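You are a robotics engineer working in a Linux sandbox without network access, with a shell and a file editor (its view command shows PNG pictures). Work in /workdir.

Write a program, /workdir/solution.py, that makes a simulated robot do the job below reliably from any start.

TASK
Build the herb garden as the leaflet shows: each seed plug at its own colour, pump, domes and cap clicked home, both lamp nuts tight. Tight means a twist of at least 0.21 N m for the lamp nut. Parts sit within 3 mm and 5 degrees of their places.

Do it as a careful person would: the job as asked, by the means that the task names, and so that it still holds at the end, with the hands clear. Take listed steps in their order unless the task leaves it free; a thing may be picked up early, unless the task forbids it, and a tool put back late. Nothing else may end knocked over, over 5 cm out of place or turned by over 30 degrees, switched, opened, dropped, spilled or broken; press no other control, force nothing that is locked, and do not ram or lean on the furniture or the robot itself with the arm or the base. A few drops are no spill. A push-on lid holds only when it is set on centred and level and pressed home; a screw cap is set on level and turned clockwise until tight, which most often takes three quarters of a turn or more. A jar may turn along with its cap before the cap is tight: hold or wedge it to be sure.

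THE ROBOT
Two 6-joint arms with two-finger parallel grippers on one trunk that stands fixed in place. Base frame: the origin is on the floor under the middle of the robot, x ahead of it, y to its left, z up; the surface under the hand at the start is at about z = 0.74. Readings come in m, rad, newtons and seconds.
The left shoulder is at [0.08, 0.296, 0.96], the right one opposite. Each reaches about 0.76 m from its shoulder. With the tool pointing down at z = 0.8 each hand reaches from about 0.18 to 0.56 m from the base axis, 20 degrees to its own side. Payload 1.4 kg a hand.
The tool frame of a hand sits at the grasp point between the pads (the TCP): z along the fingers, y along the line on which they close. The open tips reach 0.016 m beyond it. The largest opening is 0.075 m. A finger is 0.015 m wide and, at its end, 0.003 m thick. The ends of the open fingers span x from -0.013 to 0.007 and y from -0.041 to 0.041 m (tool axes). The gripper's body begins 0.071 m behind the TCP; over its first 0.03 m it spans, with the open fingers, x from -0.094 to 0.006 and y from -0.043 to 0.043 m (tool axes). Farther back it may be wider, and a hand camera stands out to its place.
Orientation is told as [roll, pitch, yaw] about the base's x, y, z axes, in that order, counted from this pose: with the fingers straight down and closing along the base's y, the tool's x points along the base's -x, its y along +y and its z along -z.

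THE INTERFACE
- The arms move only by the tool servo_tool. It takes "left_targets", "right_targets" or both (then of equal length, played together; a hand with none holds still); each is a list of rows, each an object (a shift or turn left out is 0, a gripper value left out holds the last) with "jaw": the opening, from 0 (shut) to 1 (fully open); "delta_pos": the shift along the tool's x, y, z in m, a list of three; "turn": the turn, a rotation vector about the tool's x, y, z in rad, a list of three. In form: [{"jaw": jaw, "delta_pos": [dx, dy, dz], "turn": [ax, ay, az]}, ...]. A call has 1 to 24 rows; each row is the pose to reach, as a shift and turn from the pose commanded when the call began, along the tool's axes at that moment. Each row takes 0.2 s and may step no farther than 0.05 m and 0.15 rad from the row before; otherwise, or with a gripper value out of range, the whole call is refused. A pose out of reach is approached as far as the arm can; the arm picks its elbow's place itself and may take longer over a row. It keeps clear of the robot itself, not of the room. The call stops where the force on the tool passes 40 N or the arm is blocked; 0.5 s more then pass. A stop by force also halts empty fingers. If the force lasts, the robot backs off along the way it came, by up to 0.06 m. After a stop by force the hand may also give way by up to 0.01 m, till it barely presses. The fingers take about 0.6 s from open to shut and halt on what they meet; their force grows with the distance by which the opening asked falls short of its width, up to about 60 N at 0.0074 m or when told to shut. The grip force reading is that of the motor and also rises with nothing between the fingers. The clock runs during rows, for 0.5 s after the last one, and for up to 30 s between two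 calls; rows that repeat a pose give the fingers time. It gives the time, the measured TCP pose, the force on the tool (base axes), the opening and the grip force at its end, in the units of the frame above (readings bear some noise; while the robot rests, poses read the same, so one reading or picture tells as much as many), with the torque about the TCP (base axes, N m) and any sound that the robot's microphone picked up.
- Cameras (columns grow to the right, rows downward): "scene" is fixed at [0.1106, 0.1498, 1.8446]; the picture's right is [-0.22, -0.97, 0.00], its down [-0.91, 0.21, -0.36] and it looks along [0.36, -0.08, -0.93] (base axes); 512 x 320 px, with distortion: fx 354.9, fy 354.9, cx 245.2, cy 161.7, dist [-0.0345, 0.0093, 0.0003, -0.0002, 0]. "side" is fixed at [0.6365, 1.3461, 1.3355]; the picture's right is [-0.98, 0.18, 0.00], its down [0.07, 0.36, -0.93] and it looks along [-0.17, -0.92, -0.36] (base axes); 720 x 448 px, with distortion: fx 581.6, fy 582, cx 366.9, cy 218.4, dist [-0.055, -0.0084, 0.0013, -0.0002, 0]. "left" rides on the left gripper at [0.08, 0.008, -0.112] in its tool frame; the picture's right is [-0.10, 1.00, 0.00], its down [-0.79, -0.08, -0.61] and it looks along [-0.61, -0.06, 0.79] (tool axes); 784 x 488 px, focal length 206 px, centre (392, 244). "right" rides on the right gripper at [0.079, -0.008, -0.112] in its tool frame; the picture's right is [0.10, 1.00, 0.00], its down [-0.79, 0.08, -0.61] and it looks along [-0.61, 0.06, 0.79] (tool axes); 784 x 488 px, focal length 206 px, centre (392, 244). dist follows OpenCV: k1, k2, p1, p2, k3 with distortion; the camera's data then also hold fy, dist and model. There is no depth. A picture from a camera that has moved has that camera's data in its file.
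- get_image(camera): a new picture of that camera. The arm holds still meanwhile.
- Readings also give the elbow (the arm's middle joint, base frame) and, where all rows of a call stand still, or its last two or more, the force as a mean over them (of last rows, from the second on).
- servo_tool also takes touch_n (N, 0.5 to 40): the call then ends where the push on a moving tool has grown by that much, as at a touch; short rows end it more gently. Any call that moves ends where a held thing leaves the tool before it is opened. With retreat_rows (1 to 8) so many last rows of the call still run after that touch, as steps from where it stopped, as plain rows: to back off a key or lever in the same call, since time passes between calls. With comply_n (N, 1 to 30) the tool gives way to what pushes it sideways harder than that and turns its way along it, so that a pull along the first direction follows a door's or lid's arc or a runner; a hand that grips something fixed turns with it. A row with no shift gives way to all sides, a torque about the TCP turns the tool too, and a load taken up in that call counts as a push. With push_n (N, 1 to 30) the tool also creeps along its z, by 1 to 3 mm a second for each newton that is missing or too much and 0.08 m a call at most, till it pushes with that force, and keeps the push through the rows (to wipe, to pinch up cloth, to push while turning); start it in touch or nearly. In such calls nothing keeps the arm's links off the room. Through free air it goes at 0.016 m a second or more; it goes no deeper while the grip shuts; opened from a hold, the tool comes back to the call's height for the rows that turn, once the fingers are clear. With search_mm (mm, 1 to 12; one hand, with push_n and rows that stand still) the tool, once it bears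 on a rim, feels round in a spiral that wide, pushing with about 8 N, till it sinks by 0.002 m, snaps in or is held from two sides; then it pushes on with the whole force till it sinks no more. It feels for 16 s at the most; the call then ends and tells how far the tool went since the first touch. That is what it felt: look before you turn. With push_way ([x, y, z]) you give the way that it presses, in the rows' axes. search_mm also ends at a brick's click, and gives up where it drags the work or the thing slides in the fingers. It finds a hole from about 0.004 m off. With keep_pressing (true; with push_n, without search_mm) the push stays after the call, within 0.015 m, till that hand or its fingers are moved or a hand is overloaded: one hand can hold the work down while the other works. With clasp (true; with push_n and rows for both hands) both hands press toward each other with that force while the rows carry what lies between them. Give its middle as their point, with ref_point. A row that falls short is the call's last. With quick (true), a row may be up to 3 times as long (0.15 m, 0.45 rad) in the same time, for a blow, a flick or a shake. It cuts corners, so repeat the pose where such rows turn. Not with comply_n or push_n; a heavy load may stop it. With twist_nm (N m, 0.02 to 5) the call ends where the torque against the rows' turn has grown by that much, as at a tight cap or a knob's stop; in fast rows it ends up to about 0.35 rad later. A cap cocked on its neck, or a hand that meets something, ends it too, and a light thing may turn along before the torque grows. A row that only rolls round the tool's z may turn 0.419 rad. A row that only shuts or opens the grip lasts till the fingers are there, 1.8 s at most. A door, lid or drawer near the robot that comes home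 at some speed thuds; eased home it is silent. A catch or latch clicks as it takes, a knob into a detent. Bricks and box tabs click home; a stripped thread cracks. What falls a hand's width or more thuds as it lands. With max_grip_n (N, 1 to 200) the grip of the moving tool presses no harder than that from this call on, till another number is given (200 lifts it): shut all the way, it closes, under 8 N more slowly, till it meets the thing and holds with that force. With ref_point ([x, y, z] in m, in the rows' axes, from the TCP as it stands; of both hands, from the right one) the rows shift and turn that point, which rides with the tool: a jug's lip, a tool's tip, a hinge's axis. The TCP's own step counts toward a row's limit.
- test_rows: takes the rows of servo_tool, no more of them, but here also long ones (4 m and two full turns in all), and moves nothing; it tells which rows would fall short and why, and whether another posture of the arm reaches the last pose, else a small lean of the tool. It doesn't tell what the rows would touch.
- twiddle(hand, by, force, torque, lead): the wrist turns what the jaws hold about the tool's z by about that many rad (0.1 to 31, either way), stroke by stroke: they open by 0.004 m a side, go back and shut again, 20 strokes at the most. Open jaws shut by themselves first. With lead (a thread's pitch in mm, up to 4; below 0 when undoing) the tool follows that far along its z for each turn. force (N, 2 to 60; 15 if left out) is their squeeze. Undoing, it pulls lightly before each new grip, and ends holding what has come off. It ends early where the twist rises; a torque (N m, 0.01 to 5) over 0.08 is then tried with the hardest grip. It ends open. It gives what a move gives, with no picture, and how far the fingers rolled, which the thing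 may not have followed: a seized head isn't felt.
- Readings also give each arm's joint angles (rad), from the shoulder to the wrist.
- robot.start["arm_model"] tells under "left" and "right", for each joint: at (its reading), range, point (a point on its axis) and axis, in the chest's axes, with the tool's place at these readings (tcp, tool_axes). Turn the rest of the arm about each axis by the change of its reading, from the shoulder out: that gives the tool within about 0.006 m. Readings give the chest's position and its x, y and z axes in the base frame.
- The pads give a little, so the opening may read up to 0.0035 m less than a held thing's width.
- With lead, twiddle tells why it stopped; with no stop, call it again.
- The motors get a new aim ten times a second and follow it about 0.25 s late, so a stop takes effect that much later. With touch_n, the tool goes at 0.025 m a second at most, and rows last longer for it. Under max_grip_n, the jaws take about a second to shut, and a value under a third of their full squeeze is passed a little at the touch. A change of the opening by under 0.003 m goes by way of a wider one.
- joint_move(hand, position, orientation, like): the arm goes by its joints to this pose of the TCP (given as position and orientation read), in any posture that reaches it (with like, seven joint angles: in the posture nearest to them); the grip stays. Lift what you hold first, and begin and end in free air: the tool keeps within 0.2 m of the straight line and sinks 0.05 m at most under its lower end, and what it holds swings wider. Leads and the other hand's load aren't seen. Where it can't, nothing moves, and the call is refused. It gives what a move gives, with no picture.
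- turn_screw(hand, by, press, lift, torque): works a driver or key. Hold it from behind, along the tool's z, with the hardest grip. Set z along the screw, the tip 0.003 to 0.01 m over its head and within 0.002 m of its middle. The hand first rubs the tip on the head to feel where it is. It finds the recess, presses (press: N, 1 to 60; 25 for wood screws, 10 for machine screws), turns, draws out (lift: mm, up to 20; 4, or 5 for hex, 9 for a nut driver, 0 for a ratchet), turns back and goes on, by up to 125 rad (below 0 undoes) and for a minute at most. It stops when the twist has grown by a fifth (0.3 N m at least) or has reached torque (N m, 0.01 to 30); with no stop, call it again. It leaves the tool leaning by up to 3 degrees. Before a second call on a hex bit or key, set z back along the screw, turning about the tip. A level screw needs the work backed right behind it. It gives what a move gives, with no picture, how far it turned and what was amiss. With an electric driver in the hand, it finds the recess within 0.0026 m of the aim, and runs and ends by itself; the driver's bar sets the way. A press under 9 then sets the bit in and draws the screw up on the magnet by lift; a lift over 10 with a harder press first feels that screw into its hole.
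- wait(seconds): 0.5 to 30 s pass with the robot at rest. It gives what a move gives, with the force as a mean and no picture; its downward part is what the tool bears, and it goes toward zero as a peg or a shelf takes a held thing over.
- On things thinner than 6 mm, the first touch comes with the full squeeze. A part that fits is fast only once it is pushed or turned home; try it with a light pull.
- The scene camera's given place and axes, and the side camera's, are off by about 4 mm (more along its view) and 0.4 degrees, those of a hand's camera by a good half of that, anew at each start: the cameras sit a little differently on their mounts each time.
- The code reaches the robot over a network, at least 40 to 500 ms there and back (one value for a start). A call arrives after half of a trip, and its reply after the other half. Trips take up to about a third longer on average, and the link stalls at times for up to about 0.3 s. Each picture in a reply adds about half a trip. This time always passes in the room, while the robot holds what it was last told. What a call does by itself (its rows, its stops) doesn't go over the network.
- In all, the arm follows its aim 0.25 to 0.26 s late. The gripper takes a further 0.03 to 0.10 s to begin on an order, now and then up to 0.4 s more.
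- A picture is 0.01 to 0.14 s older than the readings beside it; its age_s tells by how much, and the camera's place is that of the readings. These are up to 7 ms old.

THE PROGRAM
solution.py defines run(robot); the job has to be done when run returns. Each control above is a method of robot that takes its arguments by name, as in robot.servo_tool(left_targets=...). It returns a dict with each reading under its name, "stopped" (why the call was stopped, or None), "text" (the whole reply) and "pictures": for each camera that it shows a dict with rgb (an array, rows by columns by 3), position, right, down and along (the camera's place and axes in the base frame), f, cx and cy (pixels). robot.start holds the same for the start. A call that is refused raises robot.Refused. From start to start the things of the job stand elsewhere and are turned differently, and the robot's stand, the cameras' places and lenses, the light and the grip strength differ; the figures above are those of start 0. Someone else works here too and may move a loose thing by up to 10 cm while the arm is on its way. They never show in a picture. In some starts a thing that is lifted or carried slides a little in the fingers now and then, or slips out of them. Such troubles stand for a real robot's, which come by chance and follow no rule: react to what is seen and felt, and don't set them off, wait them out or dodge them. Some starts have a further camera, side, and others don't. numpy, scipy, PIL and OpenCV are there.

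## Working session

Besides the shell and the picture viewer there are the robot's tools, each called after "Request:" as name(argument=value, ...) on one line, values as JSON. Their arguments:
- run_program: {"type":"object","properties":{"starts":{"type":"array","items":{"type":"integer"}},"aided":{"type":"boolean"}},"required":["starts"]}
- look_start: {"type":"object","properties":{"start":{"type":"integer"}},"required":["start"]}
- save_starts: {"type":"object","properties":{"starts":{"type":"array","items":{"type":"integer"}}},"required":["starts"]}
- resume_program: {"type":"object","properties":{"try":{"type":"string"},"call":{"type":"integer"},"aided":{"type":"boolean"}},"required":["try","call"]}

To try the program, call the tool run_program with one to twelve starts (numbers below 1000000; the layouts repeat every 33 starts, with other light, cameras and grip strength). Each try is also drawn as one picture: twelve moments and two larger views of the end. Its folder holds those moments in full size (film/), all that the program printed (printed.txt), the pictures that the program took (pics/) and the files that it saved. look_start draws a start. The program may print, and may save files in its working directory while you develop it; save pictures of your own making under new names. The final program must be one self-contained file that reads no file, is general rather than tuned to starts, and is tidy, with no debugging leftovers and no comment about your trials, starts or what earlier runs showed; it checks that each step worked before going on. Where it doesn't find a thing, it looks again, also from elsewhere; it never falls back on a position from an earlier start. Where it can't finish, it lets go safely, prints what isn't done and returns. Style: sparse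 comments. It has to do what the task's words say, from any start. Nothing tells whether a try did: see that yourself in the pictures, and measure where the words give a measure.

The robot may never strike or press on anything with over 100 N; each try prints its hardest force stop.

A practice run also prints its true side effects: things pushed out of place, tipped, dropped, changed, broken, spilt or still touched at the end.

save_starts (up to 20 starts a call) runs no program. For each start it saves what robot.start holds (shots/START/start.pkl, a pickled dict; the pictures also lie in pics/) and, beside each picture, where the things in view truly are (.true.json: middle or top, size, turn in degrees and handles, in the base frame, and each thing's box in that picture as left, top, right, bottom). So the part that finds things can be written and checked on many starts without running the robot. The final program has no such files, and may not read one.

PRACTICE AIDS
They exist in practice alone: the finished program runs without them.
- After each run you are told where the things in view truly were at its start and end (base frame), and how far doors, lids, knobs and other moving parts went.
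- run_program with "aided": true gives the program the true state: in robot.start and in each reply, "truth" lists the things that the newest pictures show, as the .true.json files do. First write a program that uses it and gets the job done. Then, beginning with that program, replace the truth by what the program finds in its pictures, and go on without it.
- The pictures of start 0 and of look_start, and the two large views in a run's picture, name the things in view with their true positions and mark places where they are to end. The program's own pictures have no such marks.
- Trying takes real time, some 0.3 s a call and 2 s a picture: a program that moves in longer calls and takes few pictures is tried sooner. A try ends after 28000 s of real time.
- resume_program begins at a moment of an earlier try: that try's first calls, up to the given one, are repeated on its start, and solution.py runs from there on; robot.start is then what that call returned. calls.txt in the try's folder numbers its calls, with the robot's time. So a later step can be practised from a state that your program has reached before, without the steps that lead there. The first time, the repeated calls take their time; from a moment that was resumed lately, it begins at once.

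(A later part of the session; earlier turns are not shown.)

```bash
cd /workdir && cat src/07_world.py src/08_arm.py
```

```text
# ---------------------------------------------------------------- finding things

def tint(rgb):
    total = rgb[..., 0] + rgb[..., 1] + rgb[..., 2] + 20
    return np.log(total), (rgb[..., 0] - rgb[..., 1]) / total, (rgb[..., 1] - rgb[..., 2]) / total


def resemblance(rgb, colour):
    """1 where the colours agree and about 0 for the table's wood."""
    seen, wanted, wood = tint(rgb), tint(np.float32(colour)), tint(np.float32(WOOD))
    hue = (seen[1] - wanted[1]) ** 2 + (seen[2] - wanted[2]) ** 2
    gap = (wood[1] - wanted[1]) ** 2 + (wood[2] - wanted[2]) ** 2
    return np.exp(-hue / np.maximum(0.32 * gap, 0.006) - (seen[0] - wanted[0]) ** 2 / 0.32)


def hollows(view):
    light = tint(np.float32(view.rgb))[0]
    return np.clip(4 * (cv2.blur(light, (31, 31)) - light), 0, 1)


def strangeness(view):
    return 1 - resemblance(view.rgb * view.arm.balance, WOOD)


def glints(view):
    blue = cv2.GaussianBlur(np.log(np.float32(view.rgb[..., 2]) + 20), (0, 0), 1)
    return np.clip(2 * cv2.morphologyEx(blue, cv2.MORPH_TOPHAT, np.ones((13, 13), np.uint8)), 0, 1)


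class Slices:
    """Level maps of the table, each the mean of what the views show at one height."""

    def __init__(self, views, bounds, cell, screens=()):
        self.views, self.corner, self.cell, self.screens = views, bounds[0], cell, screens
        self.size = tuple(int(n) for n in (bounds[1] - bounds[0]) / cell)

    def at(self, height, cue):
        total, count = np.zeros((2, *self.size[::-1]), np.float32)
        for view in self.views:
            C, eye = inv(view.T) @ pose((*self.corner, height)), view.T[:3, 3]
            H = view.lens @ (C[:3, (0, 1, 3)] * (self.cell, self.cell, 1))
            warp = functools.partial(cv2.warpPerspective, M=H, dsize=self.size,
                                     flags=cv2.INTER_LINEAR | cv2.WARP_INVERSE_MAP)
            seen = warp(np.uint8(~view.hidden))
            seen &= np.add.outer(H[2, 1] * np.arange(self.size[1]), H[2, 0] * np.arange(self.size[0])) > -H[2, 2]
            for T, shape in self.screens:
                corners = carry(T, shape.corners)
                if height + 5 * MM < corners[:, 2].max() < eye[2] - 0.02:
                    stretch = (eye[2] - height) / (eye[2] - np.maximum(corners[:, 2:], height))
                    shadow = (eye[:2] + (corners[:, :2] - eye[:2]) * stretch - self.corner) / self.cell
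                    cv2.fillConvexPoly(seen, cv2.convexHull(np.int32(shadow.round())), 0)
            total += seen * (warp(cue(view)) if callable(cue) else resemblance(warp(view.rgb) * view.arm.balance, cue))
            count += seen
        return total / (count + 1)

    def candidates(self, kind, rest, floor):
        """Poses at which a part's marks stand out, the likeliest first."""
        shape = SHAPES[kind]
        if kind == 'rack':
            marks = [(0.019, hollows, [Solid(WOOD, pocket) for pocket in shape.solids[0].pockets])]
        elif kind == 'tank':
            marks = [(0.069, WHITE, [Solid(WHITE, shape.solids[0].body)])]
        elif kind == 'stand':
            marks = [(level, glints, shape.solids) for level in (0.157, 0.172)]
        elif kind == 'post':
            marks = [(0.008, strangeness, shape.solids) if tilt_of(rest) > 1 else (0.16, glints, shape.solids)]
        else:
            level = LEVELS[kind] * MM if tilt_of(rest) < 0.1 else carry(rest, shape.centre)[2]
            marks = [(level, colour, [s for s in shape.solids if s.colour == colour])
                     for colour in dict.fromkeys(s.colour for s in shape.solids)]
        period = SYMMETRY.get(kind, 1) if abs(rest[2, 2]) > 0.99 else 360
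        yaws = np.arange(0, period * DEG, 2 * self.cell / shape.radius)
        half = int((shape.radius + 0.015) / self.cell)
        y, x = np.mgrid[-half:half + 1, -half:half + 1] * self.cell
        scores = np.zeros((len(yaws), *self.size[::-1]), np.float32)
        for level, cue, solids in marks:
            points = carry(inv(rest), np.c_[x.ravel(), y.ravel(), np.full(x.size, level)])
            inside = Shape(*solids).distance(points).reshape(x.shape) < 0
            if inside.any():
                gap = self.cell * (cv2.distanceTransform(np.uint8(~inside), cv2.DIST_L2, 5) - 0.5)
                around = (gap > 3 * MM) & (gap < 14 * MM)
                picture = self.at(floor + level, cue)
                kernel = np.float32(inside / inside.sum() - around / around.sum())
                for score, yaw in zip(scores, yaws):
                    turned = cv2.warpAffine(kernel, cv2.getRotationMatrix2D((half, half), -yaw / DEG, 1), kernel.shape)
                    score += cv2.filter2D(picture, -1, turned)
        best = scores.max(0)
        while best.max() > 0.1:
            row, column = np.unravel_index(best.argmax(), best.shape)
            place = self.corner + np.array([column, row]) * self.cell
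            dbg2(kind, place, best.max())
            yield pose((*place, floor), rz(yaws[scores[:, row, column].argmax()])) @ rest
            cv2.circle(best, (int(column), int(row)), int(0.022 / self.cell), 0, -1)


LEVELS = {'bar': 15.8, 'deck': 4.6, 'basket': 37, 'dome': 24, 'cap': 15, 'nut': 10, 'pump': 24,
          **dict.fromkeys(HERBS, 54)}


def best_views(views, T, shape, others, number):
    def amount(view):
        return Outline(view, T, shape, view.robot() + others).weight.sum() if view.shows(T, shape) else 0
    return sorted(views, key=amount)[:-number - 1:-1]


def likeness(views, T, shape, others, solids=None):
    """How well the views show a shape's own colours where it would be seen."""
    corners = np.vstack([s.body.corners for s in solids or shape.solids])
    points = carry(T, corners.min(0) + np.ptp(corners, axis=0) * (0.5 + 0.45 * np.tanh(DRAWS[:120, :3])))
    marks = [0]
    for view in views:
        eye, pixels = view.T[:3, 3], view.pixels(carry(inv(view.T), points))
        _, colour, owner = cast([Posed(T, shape)] + view.robot() + others, eye, unit(points - eye))
        seen = (owner == 0) & view.contains(pixels)
        marks.extend(np.nan_to_num(resemblance(view.colours(pixels[None])[0], colour)[seen], nan=0.8))
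    return np.mean(marks)


class Thing(Frame):
    def __init__(self, belief, kind, T, sigma, parent=None):
        super().__init__(belief, T, sigma, parent)
        self.kind, self.shape = kind, SHAPES[kind]

    @property
    def middle(self):
        return carry(self.T, self.shape.centre)


class World:
    """The things on the table, as far as they are known."""

    def __init__(self, belief, views):
        self.belief = belief
        self.things, self.changed = [], False
        slices = Slices(views, np.array([(0.1, -0.9), (1.1, 0.9)]), 5 * MM)
        wood = np.argwhere(cv2.medianBlur(slices.at(TABLE, WOOD), 5) > 0.6)[:, ::-1]
        self.bounds = slices.corner + slices.cell * np.percentile(wood, (0.3, 99.7), axis=0)
        slab = box(*(self.bounds[1] - self.bounds[0]) / MM, -30, -15)
        self.backdrop = Posed(pose((*self.bounds.mean(0), TABLE)), Shape(Solid(WOOD, slab)))

    def all(self, *kinds):
        return [thing for thing in self.things if thing.kind in kinds]

    def the(self, kind):
        if not self.all(kind):
            raise Mishap(f'the {kind} is not to be found')
        return self.all(kind)[0]

    def scene(self, *without):
        return [Posed(thing.T, thing.shape) for thing in self.things if thing not in without] + [self.backdrop]

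    def missing(self, kind):
        return max(0, COUNTS.get(kind, 1) - len(self.all(kind)))

    def observe(self, view, thing, least=SEEN):
        match = observe(view, thing.T, thing.jacobian(), thing.shape, self.scene(thing), least)
        if match.surprise > SURPRISING:
            thing.loosen(0.7 * thing.shape.millimetre)
        return match

    def track(self, view, thing):
        """Measures a thing in a view, and seeks it close by if it is not quite where it was."""
        held, shape = isinstance(thing.parent, Arm), thing.shape
        gain = 0.07 if thing.kind == 'post' else 0.14
        match = self.observe(view, thing, 0.95 - gain)
        if match.support > 0.95 - gain:
            return match
        if match.amount > 10:
            others, A = self.scene(thing), adjoint(inv(thing.T) @ pose(thing.middle))
            sigmas = [doubt(s, min(12, 0.1 * s / shape.radius)) for s in (2, 4)]
            sigmas += [doubt((1, 1, s), 1) if held else doubt((s, s, 0.5), (0.3, 0.3, min(20, 0.06 * s / shape.radius)))
                       for s in (3, 8)]
            found = max((fit([view], thing.T, shape, A * sigma ** 2 @ A.T, others) for sigma in sigmas),
                        key=lambda found: found.support - (1 if held else 5) * abs((found.T - thing.T)[2, 3]))
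            if found.support > max(0.55, match.support + gain):
                dbg('    sought', thing.kind, '%.2f %.2f' % (match.support, found.support), difference(thing.T, found.T) / doubt(1, 1))
                step = difference(thing.T, found.T)
                thing.nudge(step)
                thing.loosen(np.minimum(np.repeat(norm(step.reshape(2, 3), axis=1), 3), 3 * shape.millimetre))
        return self.observe(view, thing)

    def add(self, kind, T, views):
        thing = Thing(self.belief, kind, T, np.minimum(doubt(2, (1, 1, 4 * (kind in SYMMETRY))),
                                                       1.2 * SHAPES[kind].millimetre))
        for view in best_views(views, T, thing.shape, self.scene(), 10 if thing.shape.radius > 0.1 else 4):
            self.observe(view, thing)
        self.things.append(thing)
        return thing

    def floor_under(self, point, *without):
        return max(TABLE, point[2] - cast(self.scene(*without), point, -EZ[None])[0][0])

    def ground(self, thing, floor):
        """Takes in that a part rests on a level floor."""
        T = levelled(thing.kind, thing.T)
        T = raised(T, floor - carry(T, thing.shape.corners)[:, 2].min())
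        thing.loosen(thing.shape.millimetre * (0, 0, 0.5, 1, 1, 0))
        return thing.pin(T, doubt((FREE, FREE, 0.2), (0.05, 0.05, FREE)), pose(thing.middle))

    def judge(self, kind, T, views):
        """Refines a candidate and tells how well it explains the views."""
        shape, others = SHAPES[kind], self.scene()
        if shape.radius < 0.1:
            T = raised(T, self.floor_under(carry(T, shape.centre)) - carry(T, shape.corners)[:, 2].min())
        views = best_views(views, T, shape, others, 5)
        A = adjoint(inv(T) @ pose(carry(T, shape.centre)))
        turn = (0.3, 0.3, 0.3 / shape.radius)
        if kind not in SYMMETRY and abs(T[2, 2]) > 0.99:
            turn = 0
        for shift, slides in ((9, (0, -0.025, 0.025)), (3, [0]))[int(shape.radius < 0.1):]:
            covariance = A * doubt((shift, shift, 1 if self.things else 6), turn) ** 2 @ A.T
            match = max((fit(views, T @ pose(EX * slide), shape, covariance, others) for slide in slides),
                        key=lambda match: match.support)
            T = match.T
        alike = likeness(views, T, shape, others) * (kind not in HERBS or self.herb_at(views, T) == kind)
        dbg2('   ', kind, match.T[:3, 3], 'support %.2f alike %.2f amount %d' % (match.support, alike, match.amount))
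        return match.support * alike * match.amount / (match.amount + 3 + 2500 * shape.radius ** 2), match.T

    def has_room(self, T, shape):
        points = carry(T, shape.centre + 0.7 * (shape.points - shape.centre))
        for thing in self.things:
            local = carry(inv(thing.T), points)
            behind = (local[:, 0] > 0) & (np.abs(local[:, 1]) < thing.shape.high[1] + 0.01)
            if (behind if thing.kind == 'leaflet' else thing.shape.distance(local) < 0).mean() > 0.15:
                return False
        return True

    def detect(self, views, kinds, least=0.33, rests=((False, 0),)):
        """Adds the missing things of these kinds that the views show, upright or tipped, at heights over the table."""
        screens = [Posed(t.T, t.shape) for t in self.all('tank', 'leaflet')]
        judged = []
        for kind, (tipped, height) in itertools.product(filter(self.missing, kinds), rests):
            shape, wanted = SHAPES[kind], self.missing(kind)
            slices = Slices(views, self.bounds + [[-0.05], [0.03]], (5 if shape.radius > 0.14 else 2.5) * MM, screens * (height == 0))
            for R in TIPPED.get(kind, []) if tipped else [np.eye(3)]:
                free = (T for T in slices.candidates(kind, resting(kind, R), TABLE + height) if self.has_room(T, shape))
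                for T in itertools.islice(free, wanted + (4 if kind in SMALL else 12)):
                    if sum(score > 0.52 and k == kind for score, _, k in judged) >= wanted:
                        break
                    judged.append((*self.judge(kind, T, views), kind))
        for score, T, kind in sorted(judged, key=lambda entry: -entry[0]):
            shape = SHAPES[kind]
            if score > least and self.missing(kind) and self.has_room(T, shape):
                if kind == 'tank':
                    T = T @ pose(R=rz(np.pi * (T[0, 1] < 0)))
                    T = T @ pose(R=rz(np.pi * (likeness(views, T, shape, [], shape.solids[-1:]) < 0.2)))
                thing = self.add(kind, T, views)
                self.ground(thing, TABLE if shape.radius > 0.1 else self.floor_under(thing.middle, thing))
                dbg('found', kind, T[:3, 3], '%.2f' % score, round(tilt_of(T) / DEG))

    def herb_at(self, views, T, *without):
        """The herb whose colour the head of a plug shows best."""
        return max(HERBS, key=lambda herb: likeness(views, T, SHAPES[herb], self.scene(*without), SHAPES[herb].solids[1:]))

    def find_leaflet(self, views, spots):
        """The leaflet is the leaning plane that holds most of the spots high over the table."""
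        shape = SHAPES['leaflet']
        spots = spots[(np.abs(spots - (0.85, 0, 0.9)) < (0.2, 0.45, 0.07)).all(1)]
        feet = [(spots @ rz(yaw)) - np.outer(spots[:, 2] - TABLE, EX * 150 / 260) for yaw in np.arange(-20, 21) * DEG]
        k = np.argmin([np.median(np.abs(f[:, 0] - np.median(f[:, 0]))) for f in feet])
        x = np.median(feet[k][:, 0])
        y = np.percentile(feet[k][np.abs(feet[k][:, 0] - x) < 0.01, 1], (1, 99)).mean()
        T = pose(R=rz((k - 20) * DEG)) @ pose((x, y, TABLE))
        match = max((fit(views, T @ pose(EY * y), shape, np.diag(doubt((4, 10, 0), (0, 0, 1)) ** 2), self.scene())
                     for y in (-0.04, -0.02, 0, 0.02, 0.04)), key=lambda match: match.support)
        dbg('leaflet', T[:3, 3], difference(T, match.T), match.support)
        self.things.append(Thing(self.belief, 'leaflet', match.T, 0))

    def survey(self, views, spots=None):
        for kind in ('deck', 'bar', 'tank'):
            self.detect(views, [kind])
        if self.missing('leaflet'):
            self.find_leaflet(views, spots)
        self.detect(views, ['rack'])
        if self.missing('holder'):
            self.detect(views, ['stand'], 0.45)
        for stand in self.all('stand'):
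            self.things.remove(stand)
            self.things.append(Thing(self.belief, 'holder', np.eye(4), 0, stand))
            self.things.extend(Thing(self.belief, 'post', pose(at), doubt(0.4, (0.5, 0.5, 2)), stand) for at in STORED)
        self.detect(views, SMALL, 0.42)
        self.detect(views, SMALL, 0.42, [(False, 0), (True, 0)])
        self.detect(views, ['post'], 0.45, [(True, 0), (False, 0)])
        self.detect(views, SMALL, 0.27, list(itertools.product((False, True), (0, 0.012, 0.07))))

    def lose(self, thing):
        self.things, self.changed = [other for other in self.things if other is not thing], True

    def review(self, views):
        """Checks that the things are still where they were, and seeks those that are not."""
        for thing in self.all('tank', 'deck', 'bar', 'post', *SMALL):
            if thing.parent not in self.things:
                best = best_views(views, thing.T, thing.shape, self.scene(thing), 3)
                matches = [match for match in (self.track(view, thing) for view in best) if match.amount > 10]
                laden = any(other.parent is thing for other in self.things)
                if matches and np.median([match.support for match in matches]) < SEEN and not laden:
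                    dbg('gone', thing.kind)
                    self.lose(thing)
        self.survey(views)
        self.changed = False
# ---------------------------------------------------------------- arms

class Mishap(Exception):
    """A step did not go as it should."""


class Arm:
    """One arm: what it was told, what it reads and where its hand truly is."""

    FRICTION = np.array([8.5, 8, 6.5, 7.5, 13, 13]) / 1000
    STIFFNESS = np.array([80, 80, 80, 10, 10, 10])

    def __init__(self, robot, belief, side):
        self.side, self.sign = side, SIDES[side]
        self.model = ArmModel(belief, side)
        self.posture = self.held = None
        self.shut, self.troubles = False, []
        self.balance = np.ones(3, np.float32)
        self.drag = np.array([self.FRICTION, self.FRICTION])
        self.aim = self.command = self.angles(robot.start)
        self.read(robot.start)
        picture = robot.get_image(camera=side)['pictures'][side]
        lens = pose(picture['position'], rot(rotvec(np.c_[picture['right'], picture['down'], picture['along']])))
        self.camera = Frame(belief, inv(shoulder(side) @ forward(self.aim)) @ lens, doubt((1.6, 2, 3), 0.22), self)

    def mirrored(self, q):
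        """The left arm's joint angles, turned into this arm's."""
        return np.array(q) * (self.sign, 1, 1, 1, self.sign, self.sign)

    def angles(self, reply):
        """The joint readings, made finer by the tool's position, which is told with more digits."""
        q = reply[self.side + '_joint angles']
        q = self.mirrored([-q[0], q[1], q[3], q[4], q[5] - np.pi / 2, q[6]])
        miss = reply[self.side + '_position'] - (shoulder(self.side) @ forward(q))[:3, 3]
        return q + 0.3 * np.linalg.pinv(levers(q)[:3]) @ miss

    def read(self, reply):
        q = self.angles(reply)
        self.width, self.twist = reply[self.side + '_width'], reply[self.side + '_wrist_torque'][2]
        if not self.posture or (q != self.posture.q).any():
            drive = np.clip((self.aim - q) / (0.5 * self.friction(q, 1)), -1, 1)
            drive[4] = np.clip(drive[4] - self.model.weight(q)[4] / 0.06, -1, 1)
            self.posture = Posture(self.model, q, drive, self.posture)
            self.q = q - self.model.backlash.value * drive

    @property
    def T(self):
        return self.posture.T

    def jacobian(self):
        return self.posture.jacobian()

    def levers(self, point):
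        return levers(self.posture.angles, carry(inv(self.T), point))

    def predict(self, q):
        return self.model.base.T @ forward(q + self.model.error(q) + self.posture.value)

    def trunk_gap(self, q):
        """How far the hand is from the space that the robot keeps clear round its trunk."""
        balls = hand_balls(0.06)
        x, y, z = carry(shoulder(self.side) @ forward(q), balls[:, :3]).T
        gaps = np.maximum(np.minimum(np.maximum(x - 0.17, z - 0.865), x - 0.115), np.abs(y) - 0.475)
        return (gaps - balls[:, 3] - 0.01 * (balls[:, 3] > 0)).min()

    def reach(self, T, margin=0.07):
        """Rough joint angles for a pose of the hand, or None."""
        true = inverse(inv(self.model.base.T) @ T)
        q = None if true is None else true - self.model.offset.value
        if joint_margin(q) >= margin and (T[0, 3] > 0.38 or self.trunk_gap(q) > 0.1 * margin - 0.005):
            return q
        return None

    def solve(self, T):
        q = self.reach(T, 0)
        if q is None:
            raise Mishap('a pose is out of reach')
        true = q + self.model.offset.value - self.posture.value
        for _ in range(4):
            q = true - self.model.error(q)
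        return q

    def line(self, T, step=0.012, turn=0.08):
        """Joint angles along the straight way to a pose."""
        start = self.T
        twist = difference(start, T)
        count = int(max(norm(twist[:3]) / step, norm(twist[3:]) / turn)) + 1
        return [self.solve(start @ small(twist * (k + 1) / count)) for k in range(count)]

    def friction(self, q, way):
        """How far each joint stays behind its aim when it goes one way or the other."""
        return way * (np.where(way > 0, *self.drag) + 0.1 * np.abs(self.model.weight(q)) / self.STIFFNESS)

    def learn(self, way):
        """Corrects the friction by where the joints stopped."""
        excess = np.clip(way * (self.aim - self.q - self.friction(self.q, way)), -0.012, 0.012)
        self.drag = np.clip(self.drag + 0.25 * excess * [way > 0, way < 0], 0, 0.022)

    def lead(self, way):
        """Aims that run ahead of a way by as much as friction holds each joint back."""
        strain, aims = (self.aim - self.q) / self.friction(self.q, 1), []
        for before, q in zip([self.q] + way, way):
            strain = np.clip(0.4 * np.clip(strain, -1, 1) + (q - before) / 0.002, -1, 1)
            aims.append(q + self.friction(q, strain))
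        return aims

    def bearing(self, q):
        """What has to be added to an aim to bear the load."""
        return WEIGHTS.get(self.held and self.held.kind, 0) * levers(q)[2] / self.STIFFNESS

    def pushing(self, q, force, point):
        """The aim at which the arm, held at q, pushes down through a point of the room."""
        give = -force * levers(q + self.model.offset.value, carry(inv(self.predict(q)), point))[2] / self.STIFFNESS
        return q + give + self.friction(q, np.clip(give / 0.02, -1, 1)) * (0, 1, 1, 0, 0, 0)


def rows_needed(start, end, shift, turn):
    for count in itertools.count(max(1, int(np.abs(end - start).max() / turn / 2))):
        poses = [forward(q) for q in np.linspace(start, end, count + 1)]
        steps = np.array([difference(a, b) for a, b in zip(poses, poses[1:])])
        if norm(steps[:, :3], axis=1).max() <= shift and norm(steps[:, 3:], axis=1).max() <= turn:
            return count


def sweep(*corners):
    """Joint angles from the first corner through the others, a row apart and slower toward the end."""
    way = [q for a, b in zip(corners, corners[1:]) for q in np.linspace(a, b, rows_needed(a, b, 0.035, 0.12), False)]
    return way[1:] + [way[-1] + share * (corners[-1] - way[-1]) for share in (0.65, 0.93, 1)]


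def settling(way):
    """Rows to stand still after a way: a nearly stretched arm is slow to come to rest."""
    delay = 7 / (np.array(way)[::-1, 2] - STRAIGHT)
    return max(1, int((np.abs(delay - delay[0]) - np.arange(len(way))).max()) - 1)


class Body:
    """Both arms and the calls that drive them."""

    def __init__(self, robot):
        self.robot = robot
        self.belief, self.sounds = Belief(), ''
        self.arms = self.left, self.right = [Arm(robot, self.belief, side) for side in SIDES]

    def play(self, ways, width=None, **options):
        """Sends the arms through their aims, side by side. Tells whether they got to the end."""
        jaw = {} if width is None else {'jaw': float(np.clip(width / OPEN, 0, 1))}
        ways = {arm: [q + arm.bearing(q) for q in way] for arm, way in ways.items()}
        for arm in ways if jaw else ():
            arm.shut = width == 0
        rows = [np.array([arm.command for arm in ways])]
        for k in range(max(map(len, ways.values()))):
            aims = np.clip([way[min(k, len(way) - 1)] for way in ways.values()], JOINT_LOW - 0.03, JOINT_HIGH + 0.03)
            count = max(rows_needed(a, b, 0.049, 0.148) for a, b in zip(rows[-1], aims))
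            rows.extend(np.linspace(rows[-1], aims, count + 1)[1:])
        for first in range(1, len(rows), 24):
            part = dict(zip(ways, np.swapaxes(rows[first:first + 24], 0, 1)))
            for arm, aims in part.items():
                steps = [difference(forward(arm.command), forward(q)).round(7).tolist() for q in aims]
                options[arm.side + '_targets'] = [dict(delta_pos=step[:3], turn=step[3:], **jaw) for step in steps]
            reply = self.robot.servo_tool(**options)
            self.sounds += reply['text'].partition('heard:')[2]
            dbg_reply(reply)
            short = [arm for arm in ways if f'{arm.side} hand out of reach' in reply['text']]
            for arm in self.arms:
                if reply['stopped'] or arm in ways:
                    arm.command = arm.angles(reply) if reply['stopped'] or arm in short else part[arm][-1]
                    arm.aim = arm.command - arm.bearing(arm.command)
                arm.read(reply)
            for arm in short:
                self.stand_still(arm, reply)
            if reply['stopped'] or short:
                return False
        return True

    def stand_still(self, arm, reply):
        """Makes the pose that an arm reads its commanded one."""
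        with contextlib.suppress(self.robot.Refused):
            arm.read(self.robot.joint_move(hand=arm.side, position=reply[arm.side + '_position'],
                                           orientation=reply[arm.side + '_orientation'],
                                           like=reply[arm.side + '_joint angles']))

    def other(self, arm):
        return self.left if arm is self.right else self.right

    def picture(self, arm):
        return View(arm, self.other(arm), self.robot.get_image(camera=arm.side)['pictures'][arm.side])
```

```bash
cd /workdir && cat src/09_motion.py src/10_grasps.py
```

```text
# ---------------------------------------------------------------- moving and looking

HOME = (0.45, 0.0, 1.35, 1.45, 0, 0)
SURVEY = [(0.0, 0.12, 1.27, 1.48, 0.0, 0.0), (0.68, 0.47, 1.07, 1.46, -0.28, -0.9), (0.4, 0.7, 0.72, 1.36, -0.12, -0.9),
          (-0.15, 0.7, 0.72, 1.36, -0.22, 0.41), (-0.71, 0.72, 0.73, 1.21, 0.25, -0.4),
          (-0.61, 0.41, 1.23, 1.4, 0.1, 0.9), (0.06, 0.16, 1.54, 1.06, 0.0, 0.0)]
VARIANTS = [(0, 0, 0, 0, 0, 0), (0.12, -0.1, 0.12, -0.1, 0, 0.4), (0.22, 0.04, -0.06, -0.15, 0, -0.4)]
ROOMY = 0.03


def clearance(balls, things, floor=TABLE):
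    """The least gap between each set of balls and the things or the table."""
    points, radii = balls[..., :3].reshape(-1, 3), balls[..., 3].ravel()
    bottoms = points[:, 2] - radii
    gaps = np.minimum(bottoms - floor, ROOMY)
    for thing in things:
        T, shape = thing.T, thing.shape
        corners = carry(T, shape.corners)
        low, high = corners.min(0), corners.max(0)
        near = np.flatnonzero(bottoms < high[2] + ROOMY)
        for k in (1, 0):
            near = near[np.abs(points[near, k] - (low[k] + high[k]) / 2) < (high[k] - low[k]) / 2 + radii[near] + ROOMY]
        if len(near):
            gaps[near] = np.minimum(gaps[near], shape.distance(carry(inv(T), points[near])) - radii[near])
    return gaps.reshape(balls.shape[:-1]).min(-1)


def arm_balls(arm, q, width):
    T, points, _ = linkage(q + arm.model.offset.value)
    balls = hand_balls(round(width, 3))
    centres = np.vstack([carry(T, balls[:, :3]), np.linspace(points[3], points[2], 7)])
    return np.c_[carry(arm.model.base.T, centres), np.r_[balls[:, 3], 0.05, [0.04] * 6]]


def shape_balls(T, shape):
    return np.c_[carry(T, shape.points), np.zeros(len(shape.points))]


class Mover(Body):
    """Moves the arms clear of the things and keeps track of these."""

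    world = None

    def tour(self, variant=0):
        """Pictures from all over the table; each variant looks from somewhere else."""
        views, twist = [], np.array(VARIANTS[variant])
        tops = [carry(t.T, t.shape.corners)[:, 2].max() for t in self.world.all('post')] if self.world else []
        height = 0.07 * (max(tops, default=0) > TABLE + 0.19)
        for stops in zip(SURVEY, SURVEY[:1] + SURVEY[-2:0:-1] + SURVEY[-1:]):
            goals = {arm: lifted(arm.mirrored(q + twist), height) for arm, q in zip(self.arms, stops)}
            self.follow({arm: sweep(arm.q, q) for arm, q in goals.items()})
            views.extend(self.picture(arm) for arm in self.arms)
        return views

    def survey(self):
        """Calibrates the arms and finds the things."""
        views = self.tour()
        for arm in self.arms:
            own = [view for view in views if view.arm is arm]
            balance_colours(own)
            calibrate_mount(own)
        spots = calibrate(self.belief, views)
        self.world = World(self.belief, views)
        self.world.survey(views, spots)
        if any(map(self.world.missing, KINDS)):
            self.world.survey(views + self.tour(1), spots)

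    def resurvey(self, *wanted):
        """Finds out what has moved, and looks from elsewhere too while a wanted thing is missing."""
        self.withdraw(self.arms)
        views = []
        for variant in range(len(VARIANTS)):
            del views[:-2 * len(SURVEY)]
            views += self.tour(variant)
            self.world.review(views)
            dbg_tour(self, views)
            if not any(map(self.world.missing, wanted)):
                break

    def obstacles(self, *without):
        return [thing for thing in self.world.things if thing not in without]

    def gaps(self, arm, way, width):
        balls = np.array([arm_balls(arm, q, width) for q in way])
        if arm.held:
            load = [shape_balls(arm.predict(q) @ arm.held.local, arm.held.shape) for q in way]
            balls = np.concatenate([balls, load], axis=1)
        travel = np.r_[0, np.cumsum(norm(np.diff(balls[..., :3], axis=0), axis=2).mean(1))]
        trunk = [min(5 * arm.trunk_gap(q) + 0.02, ROOMY) for q in way]
        return np.minimum(clearance(balls, self.obstacles(arm.held)), trunk), travel

    def route(self, arm, goal, width):
        """The lowest way to a posture that keeps clear of everything."""
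        def escapes(q):
            for inward, rise in itertools.product((0, 0.05, 0.1), (0, 0.04, 0.09, 0.15, 0.22)):
                yield rise + 8 * inward, [q] + [lifted(q, 0.01, inward)] * (inward > 0) + [lifted(q, rise, inward)] * (rise > 0)

        tried = []
        for (_, out), (_, back) in sorted(itertools.product(escapes(arm.q), escapes(goal)), key=lambda p: p[0][0] + p[1][0]):
            way = sweep(*out, *back[::-1])
            fine = [arm.q] + [q for a, b in zip([arm.q] + way, way) for q in ((a + b) / 2, b)]
            gaps, travel = self.gaps(arm, fine, max(width, arm.width))
            needed = np.minimum(gaps[0] + 0.15 * travel, gaps[-1] + 0.15 * (travel[-1] - travel)) - MM
            tried.append(((gaps - np.minimum(needed, 0.025)).min(), way))
            slack, way = max(tried, key=lambda entry: entry[0])
            if slack >= -0.004 * (len(tried) // 25):
                dbg_route(slack, len(tried))
                return way
            if len(tried) == 99:
                break
        raise Mishap('there is no free way for the arm')

    def follow(self, ways, width=None, **options):
        aims = {arm: arm.lead(way) for arm, way in ways.items()}
        rest = max(settling([arm.q] + way) for arm, way in ways.items())
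        if not self.play({arm: way + way[-1:] * rest for arm, way in aims.items()}, width, **options):
            raise Mishap('a move was stopped')

    def withdraw(self, arms):
        ways = {arm: self.route(arm, arm.mirrored(HOME), 0) for arm in arms
                if np.abs(arm.q - arm.mirrored(HOME)).max() > 0.1}
        if ways:
            self.follow(ways)

    def go(self, goals, width=None):
        """Moves arms to postures; an arm with no goal gets out of the way first."""
        self.withdraw([arm for arm in self.arms if arm not in goals])
        self.follow({arm: self.route(arm, q, width or 0) for arm, q in goals.items()}, width)

    def glide(self, goals, step=0.012, **options):
        """Moves hands straight to poses."""
        self.follow({arm: arm.line(T, step) for arm, T in goals.items()}, **options)

    def rise(self, arms, height):
        """Lifts hands straight up, or as nearly so as they can."""
        ways = {}
        for arm in arms:
            try:
                ways[arm] = arm.line(raised(arm.T, height))
            except Mishap:
                ways[arm] = [lifted(arm.q, share * height) for share in (0.25, 0.5, 0.75, 1)]
        self.follow(ways)

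    def jaws(self, arms, width, rows=2, **options):
        """Opens or shuts grippers on slack arms."""
        self.play({arm: [arm.q] * rows for arm in arms}, width, **options)

    def trim(self, goals, points, turning):
        """Takes out small level errors at a point of each hand with the wrist, which sticks least."""
        rows, ways = {}, {}
        for arm, T in goals.items():
            now, point, count = arm.T, carry(inv(arm.T), points[arm]), 2 + turning
            miss = np.r_[(carry(T, point) - carry(now, point))[:2], rotvec(T[:3, :3] @ now[:3, :3].T)[2]]
            step = np.zeros(6)
            step[3:3 + count] = np.linalg.solve(levers(arm.posture.angles, point)[[0, 1, 5][:count], 3:3 + count],
                                                miss[:count])
            way = ways[arm] = np.sign(step) * (np.abs(step) > 0.0015)
            slack, friction = arm.q + np.clip(arm.aim - arm.q, -0.002, 0.002) * (way == 0), arm.friction(arm.q, way)
            run_up, aim = slack - friction - 0.012 * way, slack + step + friction
            rows[arm] = [run_up, run_up, aim - 0.01 * way, aim, aim]
            dbg_trim(arm, step)
        if not self.play(rows):
            raise Mishap('a move was stopped')
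        for arm, way in ways.items():
            arm.learn(way)

    def look(self, arm, *things):
        """Takes a picture and corrects the belief by it. Tells how well each given thing showed."""
        view, world = self.picture(arm), self.world
        eye = view.T[:3, 3]
        marks = [t for t in self.obstacles(*things) if t.kind != 'leaflet' and view.shows(t.T, t.shape)]
        marks = sorted(marks, key=lambda t: norm(t.middle - eye) - t.shape.radius)[:4]
        matches = [world.observe(view, mark) for mark in marks] + [world.track(view, thing) for thing in things]
        for mark, match in zip(marks, matches):
            world.changed |= mark.kind in SMALL and not mark.parent and match.amount > 30 and 0 < match.support < 0.3
        dbg_view(self, view, things, matches, marks)
        return matches[len(marks):]
# ---------------------------------------------------------------- choosing grasps

Grip = namedtuple('Grip', 'widths tips force')
Hold = namedtuple('Hold', 'cost arm lean azimuth width G')


def all_round(width):
    return dict.fromkeys(range(0, 360, 15), width)


# A part's width (mm) at each turn of the hand about it, the height of the fingertips on it, and the squeeze.
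GRIPS = {'basket': Grip(all_round(33), 41.5, 20), 'dome': Grip(all_round(39.8), 12, 45),
         'cap': Grip(all_round(35.6), 4.5, 50), 'nut': Grip(all_round(31.5), 3.5, 25),
         'deck': Grip(all_round(26.6), 8, 50), 'pump': Grip({0: 31.7, 90: 39.7, 180: 31.7, 270: 39.7}, 11, 55),
         'post': Grip(dict.fromkeys((0, 90, 180, 270), 15.8), 122, 50), 'bar': Grip({0: 48, 180: 48}, 3, 30),
         'tank': Grip({90: 37, 270: 37}, 55, 35), **dict.fromkeys(HERBS, Grip(all_round(24), 48.5, 20))}
LEANS = (0, 10, 20, 30, 40, 50, 57)
STEEP_LEANS = (-45, -38, 63, 70)
SPARE = 0.014
PAD = np.array([0.5, 0, 10]) * MM


@functools.lru_cache(maxsize=None)
def grasp_pose(kind, lean, azimuth):
    """The hand's pose in a part's axes."""
    tips = max(6.1 * np.sin(lean * DEG), -4.2 * np.sin(lean * DEG)) + 6 * max(np.cos(lean * DEG), 0)
    return pose(EZ * (GRIPS[kind].tips + tips) * MM, rz(azimuth * DEG) @ ry(-lean * DEG) @ DOWN) @ pose(-PAD)


def hover_height(kind):
    return max(0.03, SHAPES[kind].high[2] - GRIPS[kind].tips * MM + 0.012)


def awkwardness(q, T, gap):
    lean = 180 - tilt_of(T) / DEG
    return (abs(lean - 10) / 15 + (q[5] / 1.2) ** 2 + 2 * abs(q[4]) + 6 * max(0, 0.75 - q[2])
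            + 6 * max(0, 0.2 - joint_margin(q)) + 500 * max(0, 0.008 - gap))


def matching(kind, picks, puts):
    """The cheapest pair of holds that are one and the same grip on a part."""
    period = SYMMETRY.get(kind, 1)
    cheapest = {(hold.arm, hold.lean, hold.azimuth % period): hold for hold in reversed(puts)}
    pairs = [(pick, cheapest.get((pick.arm, pick.lean, pick.azimuth % period))) for pick in picks]
    return min(((pick.cost + put.cost, pick, put) for pick, put in pairs if put), key=lambda p: p[0], default=None)


class Planner(Mover):
    """Decides how to hold a part, and where to set it down between two grips."""

    def rate(self, arm, poses, width, rise, things, margin=0.07):
        """The cost of each pose of the hand; infinite where it can't come down there from above."""
        costs, usable = np.full(len(poses), np.inf), []
        for k, T in enumerate(poses):
            above = arm.reach(raised(T, rise), margin)
            q = None if above is None else arm.reach(T, margin)
            if q is not None:
                usable.append((k, above, arm_balls(arm, q, width)))
        if usable:
            balls = np.array([entry[2] for entry in usable])
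            for (k, above, _), gap in zip(usable, clearance(balls, things, TABLE - MM)):
                if gap > 1.5 * MM:
                    shunned = sum(np.exp(-(norm(above - q) / 0.4) ** 2) for q in arm.troubles)
                    costs[k] = awkwardness(above, poses[k], gap) + 2 * shunned
        return costs

    def holds(self, thing, T, leans=LEANS, arms=None, at=(0, 0, 0), rise=0, without=()):
        """The ways to hold a part that lies at this pose, the best first."""
        kind, found = thing.kind, []
        widths, things = GRIPS[kind].widths, self.obstacles(thing, *without)
        for arm, width in itertools.product(arms or self.arms, set(widths.values())):
            grips = [(lean, azimuth, pose(at) @ grasp_pose(kind, lean, azimuth))
                     for lean in leans for azimuth in widths if widths[azimuth] == width]
            grips = [grip for grip in grips if abs(T[2] @ grip[2][:, 1]) < 0.3 and T[2] @ grip[2][:, 2] < -0.3]
            costs = self.rate(arm, [T @ G for _, _, G in grips], width * MM + SPARE, max(rise, hover_height(kind)), things)
            found += [Hold(cost + 10 * abs(T[2] @ G[:, 1]), arm, lean, azimuth, width * MM, G)
                      for cost, (lean, azimuth, G) in zip(costs, grips) if cost < np.inf]
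        return sorted(found, key=lambda hold: hold.cost)

    def any_holds(self, thing, T):
        return self.holds(thing, T, LEANS + STEEP_LEANS + tuple(range(80, 315, 10) if tilt_of(T) > 0.5 else ()))

    def spots(self, thing, arms, reserved):
        """Free places for a part, the handiest first."""
        world = self.world
        if thing.kind == 'deck':
            yield carry(world.the('tank').T, EZ * SHAPES['tank'].high[2])
            return
        low, high = world.bounds
        places = np.array(list(itertools.product(*map(np.arange, low + 0.04, high - 0.04, (0.01, 0.01)), [TABLE])))
        for bar in world.all('bar'):
            if thing.kind not in ('nut', 'post') and not bar.parent:
                places = np.vstack([places, carry(bar.T, np.linspace((-0.12, 0, 0.0158), (0.12, 0, 0.0158), 25))])
        room = np.full(len(places), 1.0)
        for other in self.obstacles(thing) + reserved:
            outside = np.abs(carry(inv(other.T), places) - other.shape.centre) - (other.shape.high - other.shape.centre)
            level = np.maximum(outside, 0) * norm(other.T[:2, :3], axis=0)
            room = np.minimum(room, norm(level, axis=1) + (other.shape is SHAPES['bar']) * (places[:, 2] > TABLE + 0.01))
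        cost = 2 * norm(places - thing.middle, axis=1) + 50 * np.maximum(0, 0.065 - room)
        for arm in arms:
            cost += 10 * np.maximum(0, np.abs(norm(places[:, :2] - shoulder(arm.side)[:2, 3], axis=1) - 0.37) - 0.07)
        cost[room < 0.032] = np.inf
        while cost.min() < np.inf:
            place = places[cost.argmin()]
            cost[norm(places - place, axis=1) < 0.04] = np.inf
            yield place

    def plan(self, thing, puts, reserved=None):
        """The hold with which to pick a part up, and the pose in between, unless that hold is one of the puts."""
        kind, picks = thing.kind, self.any_holds(thing, thing.T)
        if not picks:
            raise Mishap(f'the {kind} cannot be gripped where it is')
        direct = matching(kind, picks, puts)
        if direct:
            return direct[1], None
        arms, options = {hold.arm for hold in picks[:1] + puts[:1]}, []
        rests = [np.eye(3)] + [thing.T[:3, :3]] * int(tilt_of(thing.T) > 0.5)
        for place in itertools.islice(self.spots(thing, arms, reserved or []), 25):
            onward = puts
            for R in rests:
                period = SYMMETRY.get(kind, 1) if R[2, 2] > 0.9 else 360
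                for yaw in range(0, period, 30):
                    T = pose(place) @ resting(kind, rz(yaw * DEG) @ R)
                    there = self.any_holds(thing, T)
                    first, second = matching(kind, picks, there), matching(kind, there, onward or there)
                    if first and second:
                        options.append((first[0] + second[0] + 0.3 * len(options), first[1], T))
                if options:
                    break
                onward = there
            if len(options) >= 3:
                break
        if not options:
            raise Mishap(f'there is no place to set the {kind} down')
        return min(options, key=lambda option: option[0])[1:]
```

```bash
cd /workdir && cat src/11_hands.py
```

```text
# ---------------------------------------------------------------- picking and placing

Aim = namedtuple('Aim', 'point mark turn')
# A rim on which a part can catch: its height over the seat, the play there and how far past it is past (mm).
Gate = namedtuple('Gate', 'height play bite', defaults=[2.5])
HOPS = np.array([(0, 0), (0, 0), (1, 0), (-1, 0), (0, 1), (0, -1), (2, 0), (-2, 0), (0, 0), (1, 1), (-1, -1),
                 (1, -1), (-1, 1), (3, 0), (-3, 0)])
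CLEAR = 7 * MM
CLICK = 16


class Seat(Frame):
    """Where a part ends, what it passes on its way in, how hard it is pushed and how far the hand may lean."""

    def __init__(self, anchor, place, gates, lean, force=0):
        self.parent, self.local = anchor, pose(np.array(place) * MM)
        self.gates, self.force = gates, force
        self.overhead = gates[0].height * MM + 0.02
        self.leans = [angle for angle in LEANS + STEEP_LEANS if abs(angle) <= lean]

    def bears(self, thing, above=3.2 * MM, tilt=7 * DEG):
        off = inv(self.T) @ thing.T
        x, y, z = carry(off, thing.shape.centre) - thing.shape.centre
        dbg('  in seat', np.array([x, y, z]) / MM, off[:2, 2] / DEG)
        return np.hypot(x, y) < 3.2 * MM and z < above and tilt_of(off) < tilt * min(1, 0.05 / thing.shape.radius)


class Handler(Planner):
    """Picks parts up, sets them down and fits them."""

    def confirm(self, arm, *things):
        for thing, match in zip(things, self.look(arm, *things)):
            if match.amount > 10 and match.support < SEEN:
                self.world.changed = True
                raise Mishap(f'the {thing.kind} is not where it should be')

    def approach(self, goals, level=1.5 * MM, upright=1.8 * MM, step=0.012):
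        """Brings hands straight to poses, and tries again till they are near enough."""
        self.glide(goals, step)
        bias = dict.fromkeys(goals, 0)
        for attempt in range(5):
            misses = {arm: T[:3, 3] - arm.T[:3, 3] for arm, T in goals.items()}
            dbg('  approach', *[m / MM for m in misses.values()])
            far = [arm for arm, miss in misses.items() if abs(miss[2]) > upright or norm(miss) > 0.009]
            near = [arm for arm, miss in misses.items() if norm(miss[:2]) > level]
            if attempt and min(miss[2] for miss in misses.values()) < -6 * MM:
                return
            if far:
                bias.update({arm: np.clip(bias[arm] + 0.5 * misses[arm][2], -0.005, 0.005) for arm in far})
                self.follow({arm: [arm.solve(raised(goals[arm], bias[arm] + rise)) for rise in (0.009, 0.01, 0.004, 0)]
                             for arm in far})
            elif near:
                self.trim({arm: goals[arm] for arm in near}, {arm: arm.T[:3, 3] for arm in near}, False)
            else:
                return

    def grasp(self, thing, *holds):
        """Closes one hand or both on a part."""
        def goals(rise):
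            return {hold.arm: raised(thing.T @ hold.G, rise) for hold in holds}

        rise, width = hover_height(thing.kind), holds[0].width
        arms = list(goals(0))
        self.go({arm: arm.solve(T) for arm, T in goals(rise).items()}, width + SPARE)
        thing.loosen(doubt((0.5, 0.5, 0), 0), np.eye(4))
        for arm in arms:
            self.confirm(arm, thing)
        if max(norm((T - arm.T)[:2, 3]) for arm, T in goals(rise).items()) > 4.5 * MM:
            self.approach(goals(rise), 4.5 * MM, 6 * MM)
        self.approach(goals(0), *(3 * MM, 3 * MM) * (len(holds) > 1))
        self.jaws(arms, 0, max_grip_n=GRIPS[thing.kind].force)
        dbg('gripped', thing.kind, [(arm.width - width) / MM for arm in arms])
        if any(abs(arm.width - width + MM) > 4 * MM for arm in arms):
            self.jaws(arms, width + SPARE)
            raise Mishap(f'the fingers did not close on the {thing.kind}')

    def sunken(self, thing):
        """How far a part stands below the top of what is close around it."""
        balls = shape_balls(thing.T, thing.shape)
        tops = [carry(other.T, other.shape.corners)[:, 2].max() for other in self.obstacles(thing)
                if other.kind != 'leaflet' and clearance(balls, [other], 0) < 2 * MM]
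        return max(tops + [TABLE]) - balls[:, 2].min()

    def pick(self, thing, hold):
        arm = hold.arm
        dbg('pick', thing.kind, arm.side, 'lean', hold.lean, 'cost %.1f' % hold.cost, thing.T[:3, 3])
        self.grasp(thing, hold)
        slid = difference(inv(thing.T) @ arm.T, hold.G) * (1, 0, 1, 0, 1, 0)
        thing.parent, thing.local, arm.held = arm, small(slid) @ inv(hold.G), thing
        thing.forget(0)
        thing.loosen(doubt((1.2, 0.4, 1.2), (0.7, 1.2, 1)), arm.T)
        self.rise([arm], max(0.03, self.sunken(thing) + 0.012))
        self.confirm(arm, thing)
        dbg('  in hand', difference(hold.G, inv(thing.local)) / doubt(1, 1))

    def unsettle(self, arm):
        """Allows for a held part having shifted between the pads."""
        arm.held.loosen(doubt((0.8, 0.1, 0.8), (0.2, 0.8, 0.2)), arm.T)

    def release(self, arm):
        thing, arm.held = arm.held, None
        thing.attach(None)
        thing.loosen(doubt(1.5, 1.5 * min(1, 0.04 / thing.shape.radius)))
        self.jaws([arm], arm.width + SPARE)
        self.rise([arm], hover_height(thing.kind))

    def landed_early(self, arm, height):
        """Pictures hardly show that a post has slid lengthwise in the grip; where it lands does."""
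        if arm.held.kind == 'post':
            arm.held.local = inv(arm.T) @ raised(arm.held.T, -height)
            arm.held.loosen(doubt((1, 1, 1.5), 0))
        raise Mishap(f'the {arm.held.kind} met something on its way down')

    def lower(self, arm, T, gap, *tolerances):
        """Brings a held part down to a gap over the pose in which it touches."""
        self.approach({arm: raised(T, gap) @ inv(arm.held.local)}, *tolerances)
        height = (arm.held.T - T)[2, 3]
        if height > gap + 5.5 * MM:
            self.landed_early(arm, height)

    def best_spin(self, arm, T, rise):
        """Of the turns that leave a held part alike, the one that suits the arm best at this pose."""
        thing = arm.held
        spins = [pose(R=rz(angle * DEG)) for angle in range(0, 360, SYMMETRY.get(thing.kind, 10))]
        poses = [T @ spin @ inv(thing.local) for spin in spins]
        costs = self.rate(arm, poses, arm.width + SPARE - 3 * MM, rise - 5 * MM, self.obstacles(thing), 0.02)
        costs += [20 * abs(hand_pose[2, 1]) for hand_pose in poses]
        if costs.min() == np.inf:
            raise Mishap(f'the {thing.kind} cannot be brought there in this grip')
        return spins[costs.argmin()]

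    def set_down(self, arm, T):
        thing = arm.held
        T = T @ self.best_spin(arm, raised(T, 3 * MM), 0.03)
        dbg('set down', thing.kind, T[:3, 3])
        self.go({arm: arm.solve(raised(T, 0.025) @ inv(thing.local))})
        self.unsettle(arm)
        self.confirm(arm, thing)
        self.lower(arm, T, 0, 6 * MM, 1.8 * MM)
        self.release(arm)
        self.confirm(arm, thing)
        self.world.ground(thing, carry(T, thing.shape.corners)[:, 2].min())

    def line_up(self, sight, play, hop=(0, 0)):
        """Puts held points where lowering the shoulders alone will bring them to their marks."""
        seen = tight = play < 1.2 * MM
        for attempt in range(30):
            aims, goals, worst = sight(seen), {}, 0
            for arm, (point, mark, turn) in aims.items():
                sinking, away = arm.levers(point)[:3, 1], unit((mark - arm.camera.T[:3, 3]) * (1, 1, 0))
                miss = mark - point - sinking * (mark - point)[2] / sinking[2]
                miss += 1.3 * play * (hop[0] * away + hop[1] * cross(EZ, away))
                goals[arm] = pose(point + miss, rz(turn)) @ pose(-point) @ arm.T
                worst = max(worst, norm(miss) + abs(turn) * arm.held.shape.high[0])
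                dbg('  line up', 'seen' * seen, miss[:2] / MM, 'turn %.2f tilt' % (turn / DEG), arm.held.T[2, :2] / DEG, 'height %.1f' % ((point - mark)[2] / MM))
            near = bool(worst < play * (1 + 0.05 * attempt))
            if near and (seen or not tight):
                return aims
            seen = near
            if not near and min((point - mark)[2] for point, mark, _ in aims.values()) < 2 * MM:
                self.dip(aims, -CLEAR)
            elif not near:
                turning = any(abs(aim.turn) * arm.held.shape.high[0] > play / 4 for arm, aim in aims.items())
                self.trim(goals, {arm: aim.point for arm, aim in aims.items()}, turning)
        raise Mishap('a part cannot be lined up with its place')

    def dip(self, aims, depth):
        """Moves the shoulders till the held points should be this far under their marks. Tells how far they are."""
        ways, points = {}, {arm: carry(inv(arm.T), aim.point) for arm, aim in aims.items()}
        for arm, (point, mark, _) in aims.items():
            step = np.eye(6)[1] * (mark[2] - depth - point[2]) / arm.levers(point)[2, 1]
            ways[arm] = list(np.linspace(arm.q, arm.q + step, 4)[1:])
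        self.follow(ways)
        return min(aim.mark[2] - carry(arm.T, points[arm])[2] for arm, aim in aims.items())

    def enter(self, sight, gate):
        """Lowers a held part past a rim; when it lands on the rim, lifts it and tries anew close by."""
        for hop in HOPS:
            aims = self.line_up(sight, gate.play * MM, hop)
            for _ in range(2):
                sunk = self.dip(sight(False), (gate.bite + 5) * MM)
                dbg('  sunk %.1f' % (sunk / MM))
                if sunk > gate.bite * MM:
                    return
            if sunk < -4 * MM:
                self.landed_early(next(iter(aims)), -sunk)
            self.dip(sight(False), -CLEAR)
            for arm in aims:
                self.unsettle(arm)
            sight(gate.play >= 1.2)
        raise Mishap('a part does not go into its place')

    def watch(self, arm, seat):
        """Brings a hand's camera to see a seat on the tank from that hand's side."""
        frame = pose(seat.T[:3, 3], rz(wrap(yaw_of(seat.T) + np.pi / 2, np.pi)))
        camera = pose((-0.03, 0.255 * arm.sign, 0.19), rz(-40 * DEG * arm.sign) @ ry(-45 * DEG) @ DOWN)
        self.follow({arm: self.route(arm, arm.solve(frame @ camera @ pose(-arm.camera.local[:3, 3])), 0)}, 0.01)

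    def thread(self, arm, seat):
        """Brings a held part over its seat and down past the rims there. Returns its turn on the seat."""
        def sight(anew, height=0):
            if anew:
                self.confirm(arm, seat.parent, thing)
            if anew and thing.kind == 'post':
                self.unsettle(arm)
                self.look(self.other(arm), seat.parent, thing)
            turn = wrap(yaw_of(seat.T @ spin) - yaw_of(thing.T)) * (thing.kind in SYMMETRY)
            return {arm: Aim(thing.T[:3, 3], carry(seat.T, EZ * height), turn)}

        thing = arm.held
        spin = self.best_spin(arm, raised(seat.T, 3 * MM), seat.overhead)
        self.go({arm: arm.solve(raised(seat.T @ spin, seat.overhead) @ inv(thing.local))})
        if thing.kind == 'post':
            self.watch(self.other(arm), seat)
        self.unsettle(arm)
        sight(True)
        self.sounds = ''
        for gate in seat.gates:
            self.lower(arm, raised(seat.T @ spin, gate.height * MM), CLEAR, 9 * MM, 4 * MM, 0.006)
            self.enter(functools.partial(sight, height=gate.height * MM), gate)
        return spin

    def press(self, arm, T, point, forces):
        """Goes straight to a pose and pushes down there through a point, harder each time till it clicks."""
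        for force in forces:
            way = arm.line(T, 0.004)
            pushes = [arm.pushing(way[-1], force * share, point) for share in (0.25, 0.5, 0.75, 1, 1)]
            self.play({arm: arm.lead(way) + pushes})
            dbg('  pressed', force, difference(T, arm.T) / doubt(1, 1), self.sounds.strip())
            self.play({arm: [arm.q] * 2})
            if 'snap' in self.sounds:
                break
        self.world.the('tank').loosen(doubt((0.7, 0.7, 0), (0, 0, 0.2)))

    def tamp(self, arm, thing, seat):
        """Presses a part that has not clicked yet home with the fingertips."""
        self.confirm(arm, seat.parent, thing)
        T = pose(seat.T[:3, 3], rz(yaw_of(thing.T)))
        holds = self.holds(thing, T, (10, 20), [arm], rise=0.04)
        if holds and seat.bears(thing, 9 * MM, 14 * DEG):
            top = max(solid.body.corners[:, 2].max() for solid in thing.shape.solids if solid.body.corners[:, 0].max() > 0.01)
            T = raised(T @ holds[0].G, top - GRIPS[thing.kind].tips * MM)
            self.approach({arm: raised(T, 0.016)}, 1.5 * MM, 3 * MM)
            self.jaws([arm], 0.016)
            self.press(arm, T, seat.T[:3, 3], (CLICK, 24, 32))
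            self.rise([arm], 0.02)
        if 'snap' not in self.sounds:
            raise Mishap(f'the {thing.kind} did not click home')

    def insert(self, arm, seat):
        thing, spin = arm.held, self.thread(arm, seat)
        T = seat.T @ spin @ inv(thing.local)
        if seat.force:
            self.press(arm, T, seat.T[:3, 3], [seat.force])
        else:
            self.glide({arm: raised(T, MM)}, 0.004)
        dbg('  down', (thing.T - seat.T)[:3, 3] / MM)
        if thing.kind == 'deck':
            self.unsettle(arm)
            self.confirm(arm, seat.parent, thing)
        if thing.kind in ('deck', 'post') and not seat.bears(thing):
            raise Mishap(f'the {thing.kind} does not go all the way down')
        self.release(arm)
        thing.parent, thing.local = seat.parent, seat.local @ spin
        thing.forget(0.7 * thing.shape.millimetre)
        thing.attach(None)
        if seat.force != CLICK:
            self.confirm(arm, seat.parent, thing)
            if not seat.bears(thing):
                raise Mishap(f'the {thing.kind} does not sit in its place')
        elif 'snap' not in self.sounds:
            self.tamp(arm, thing, seat)
```

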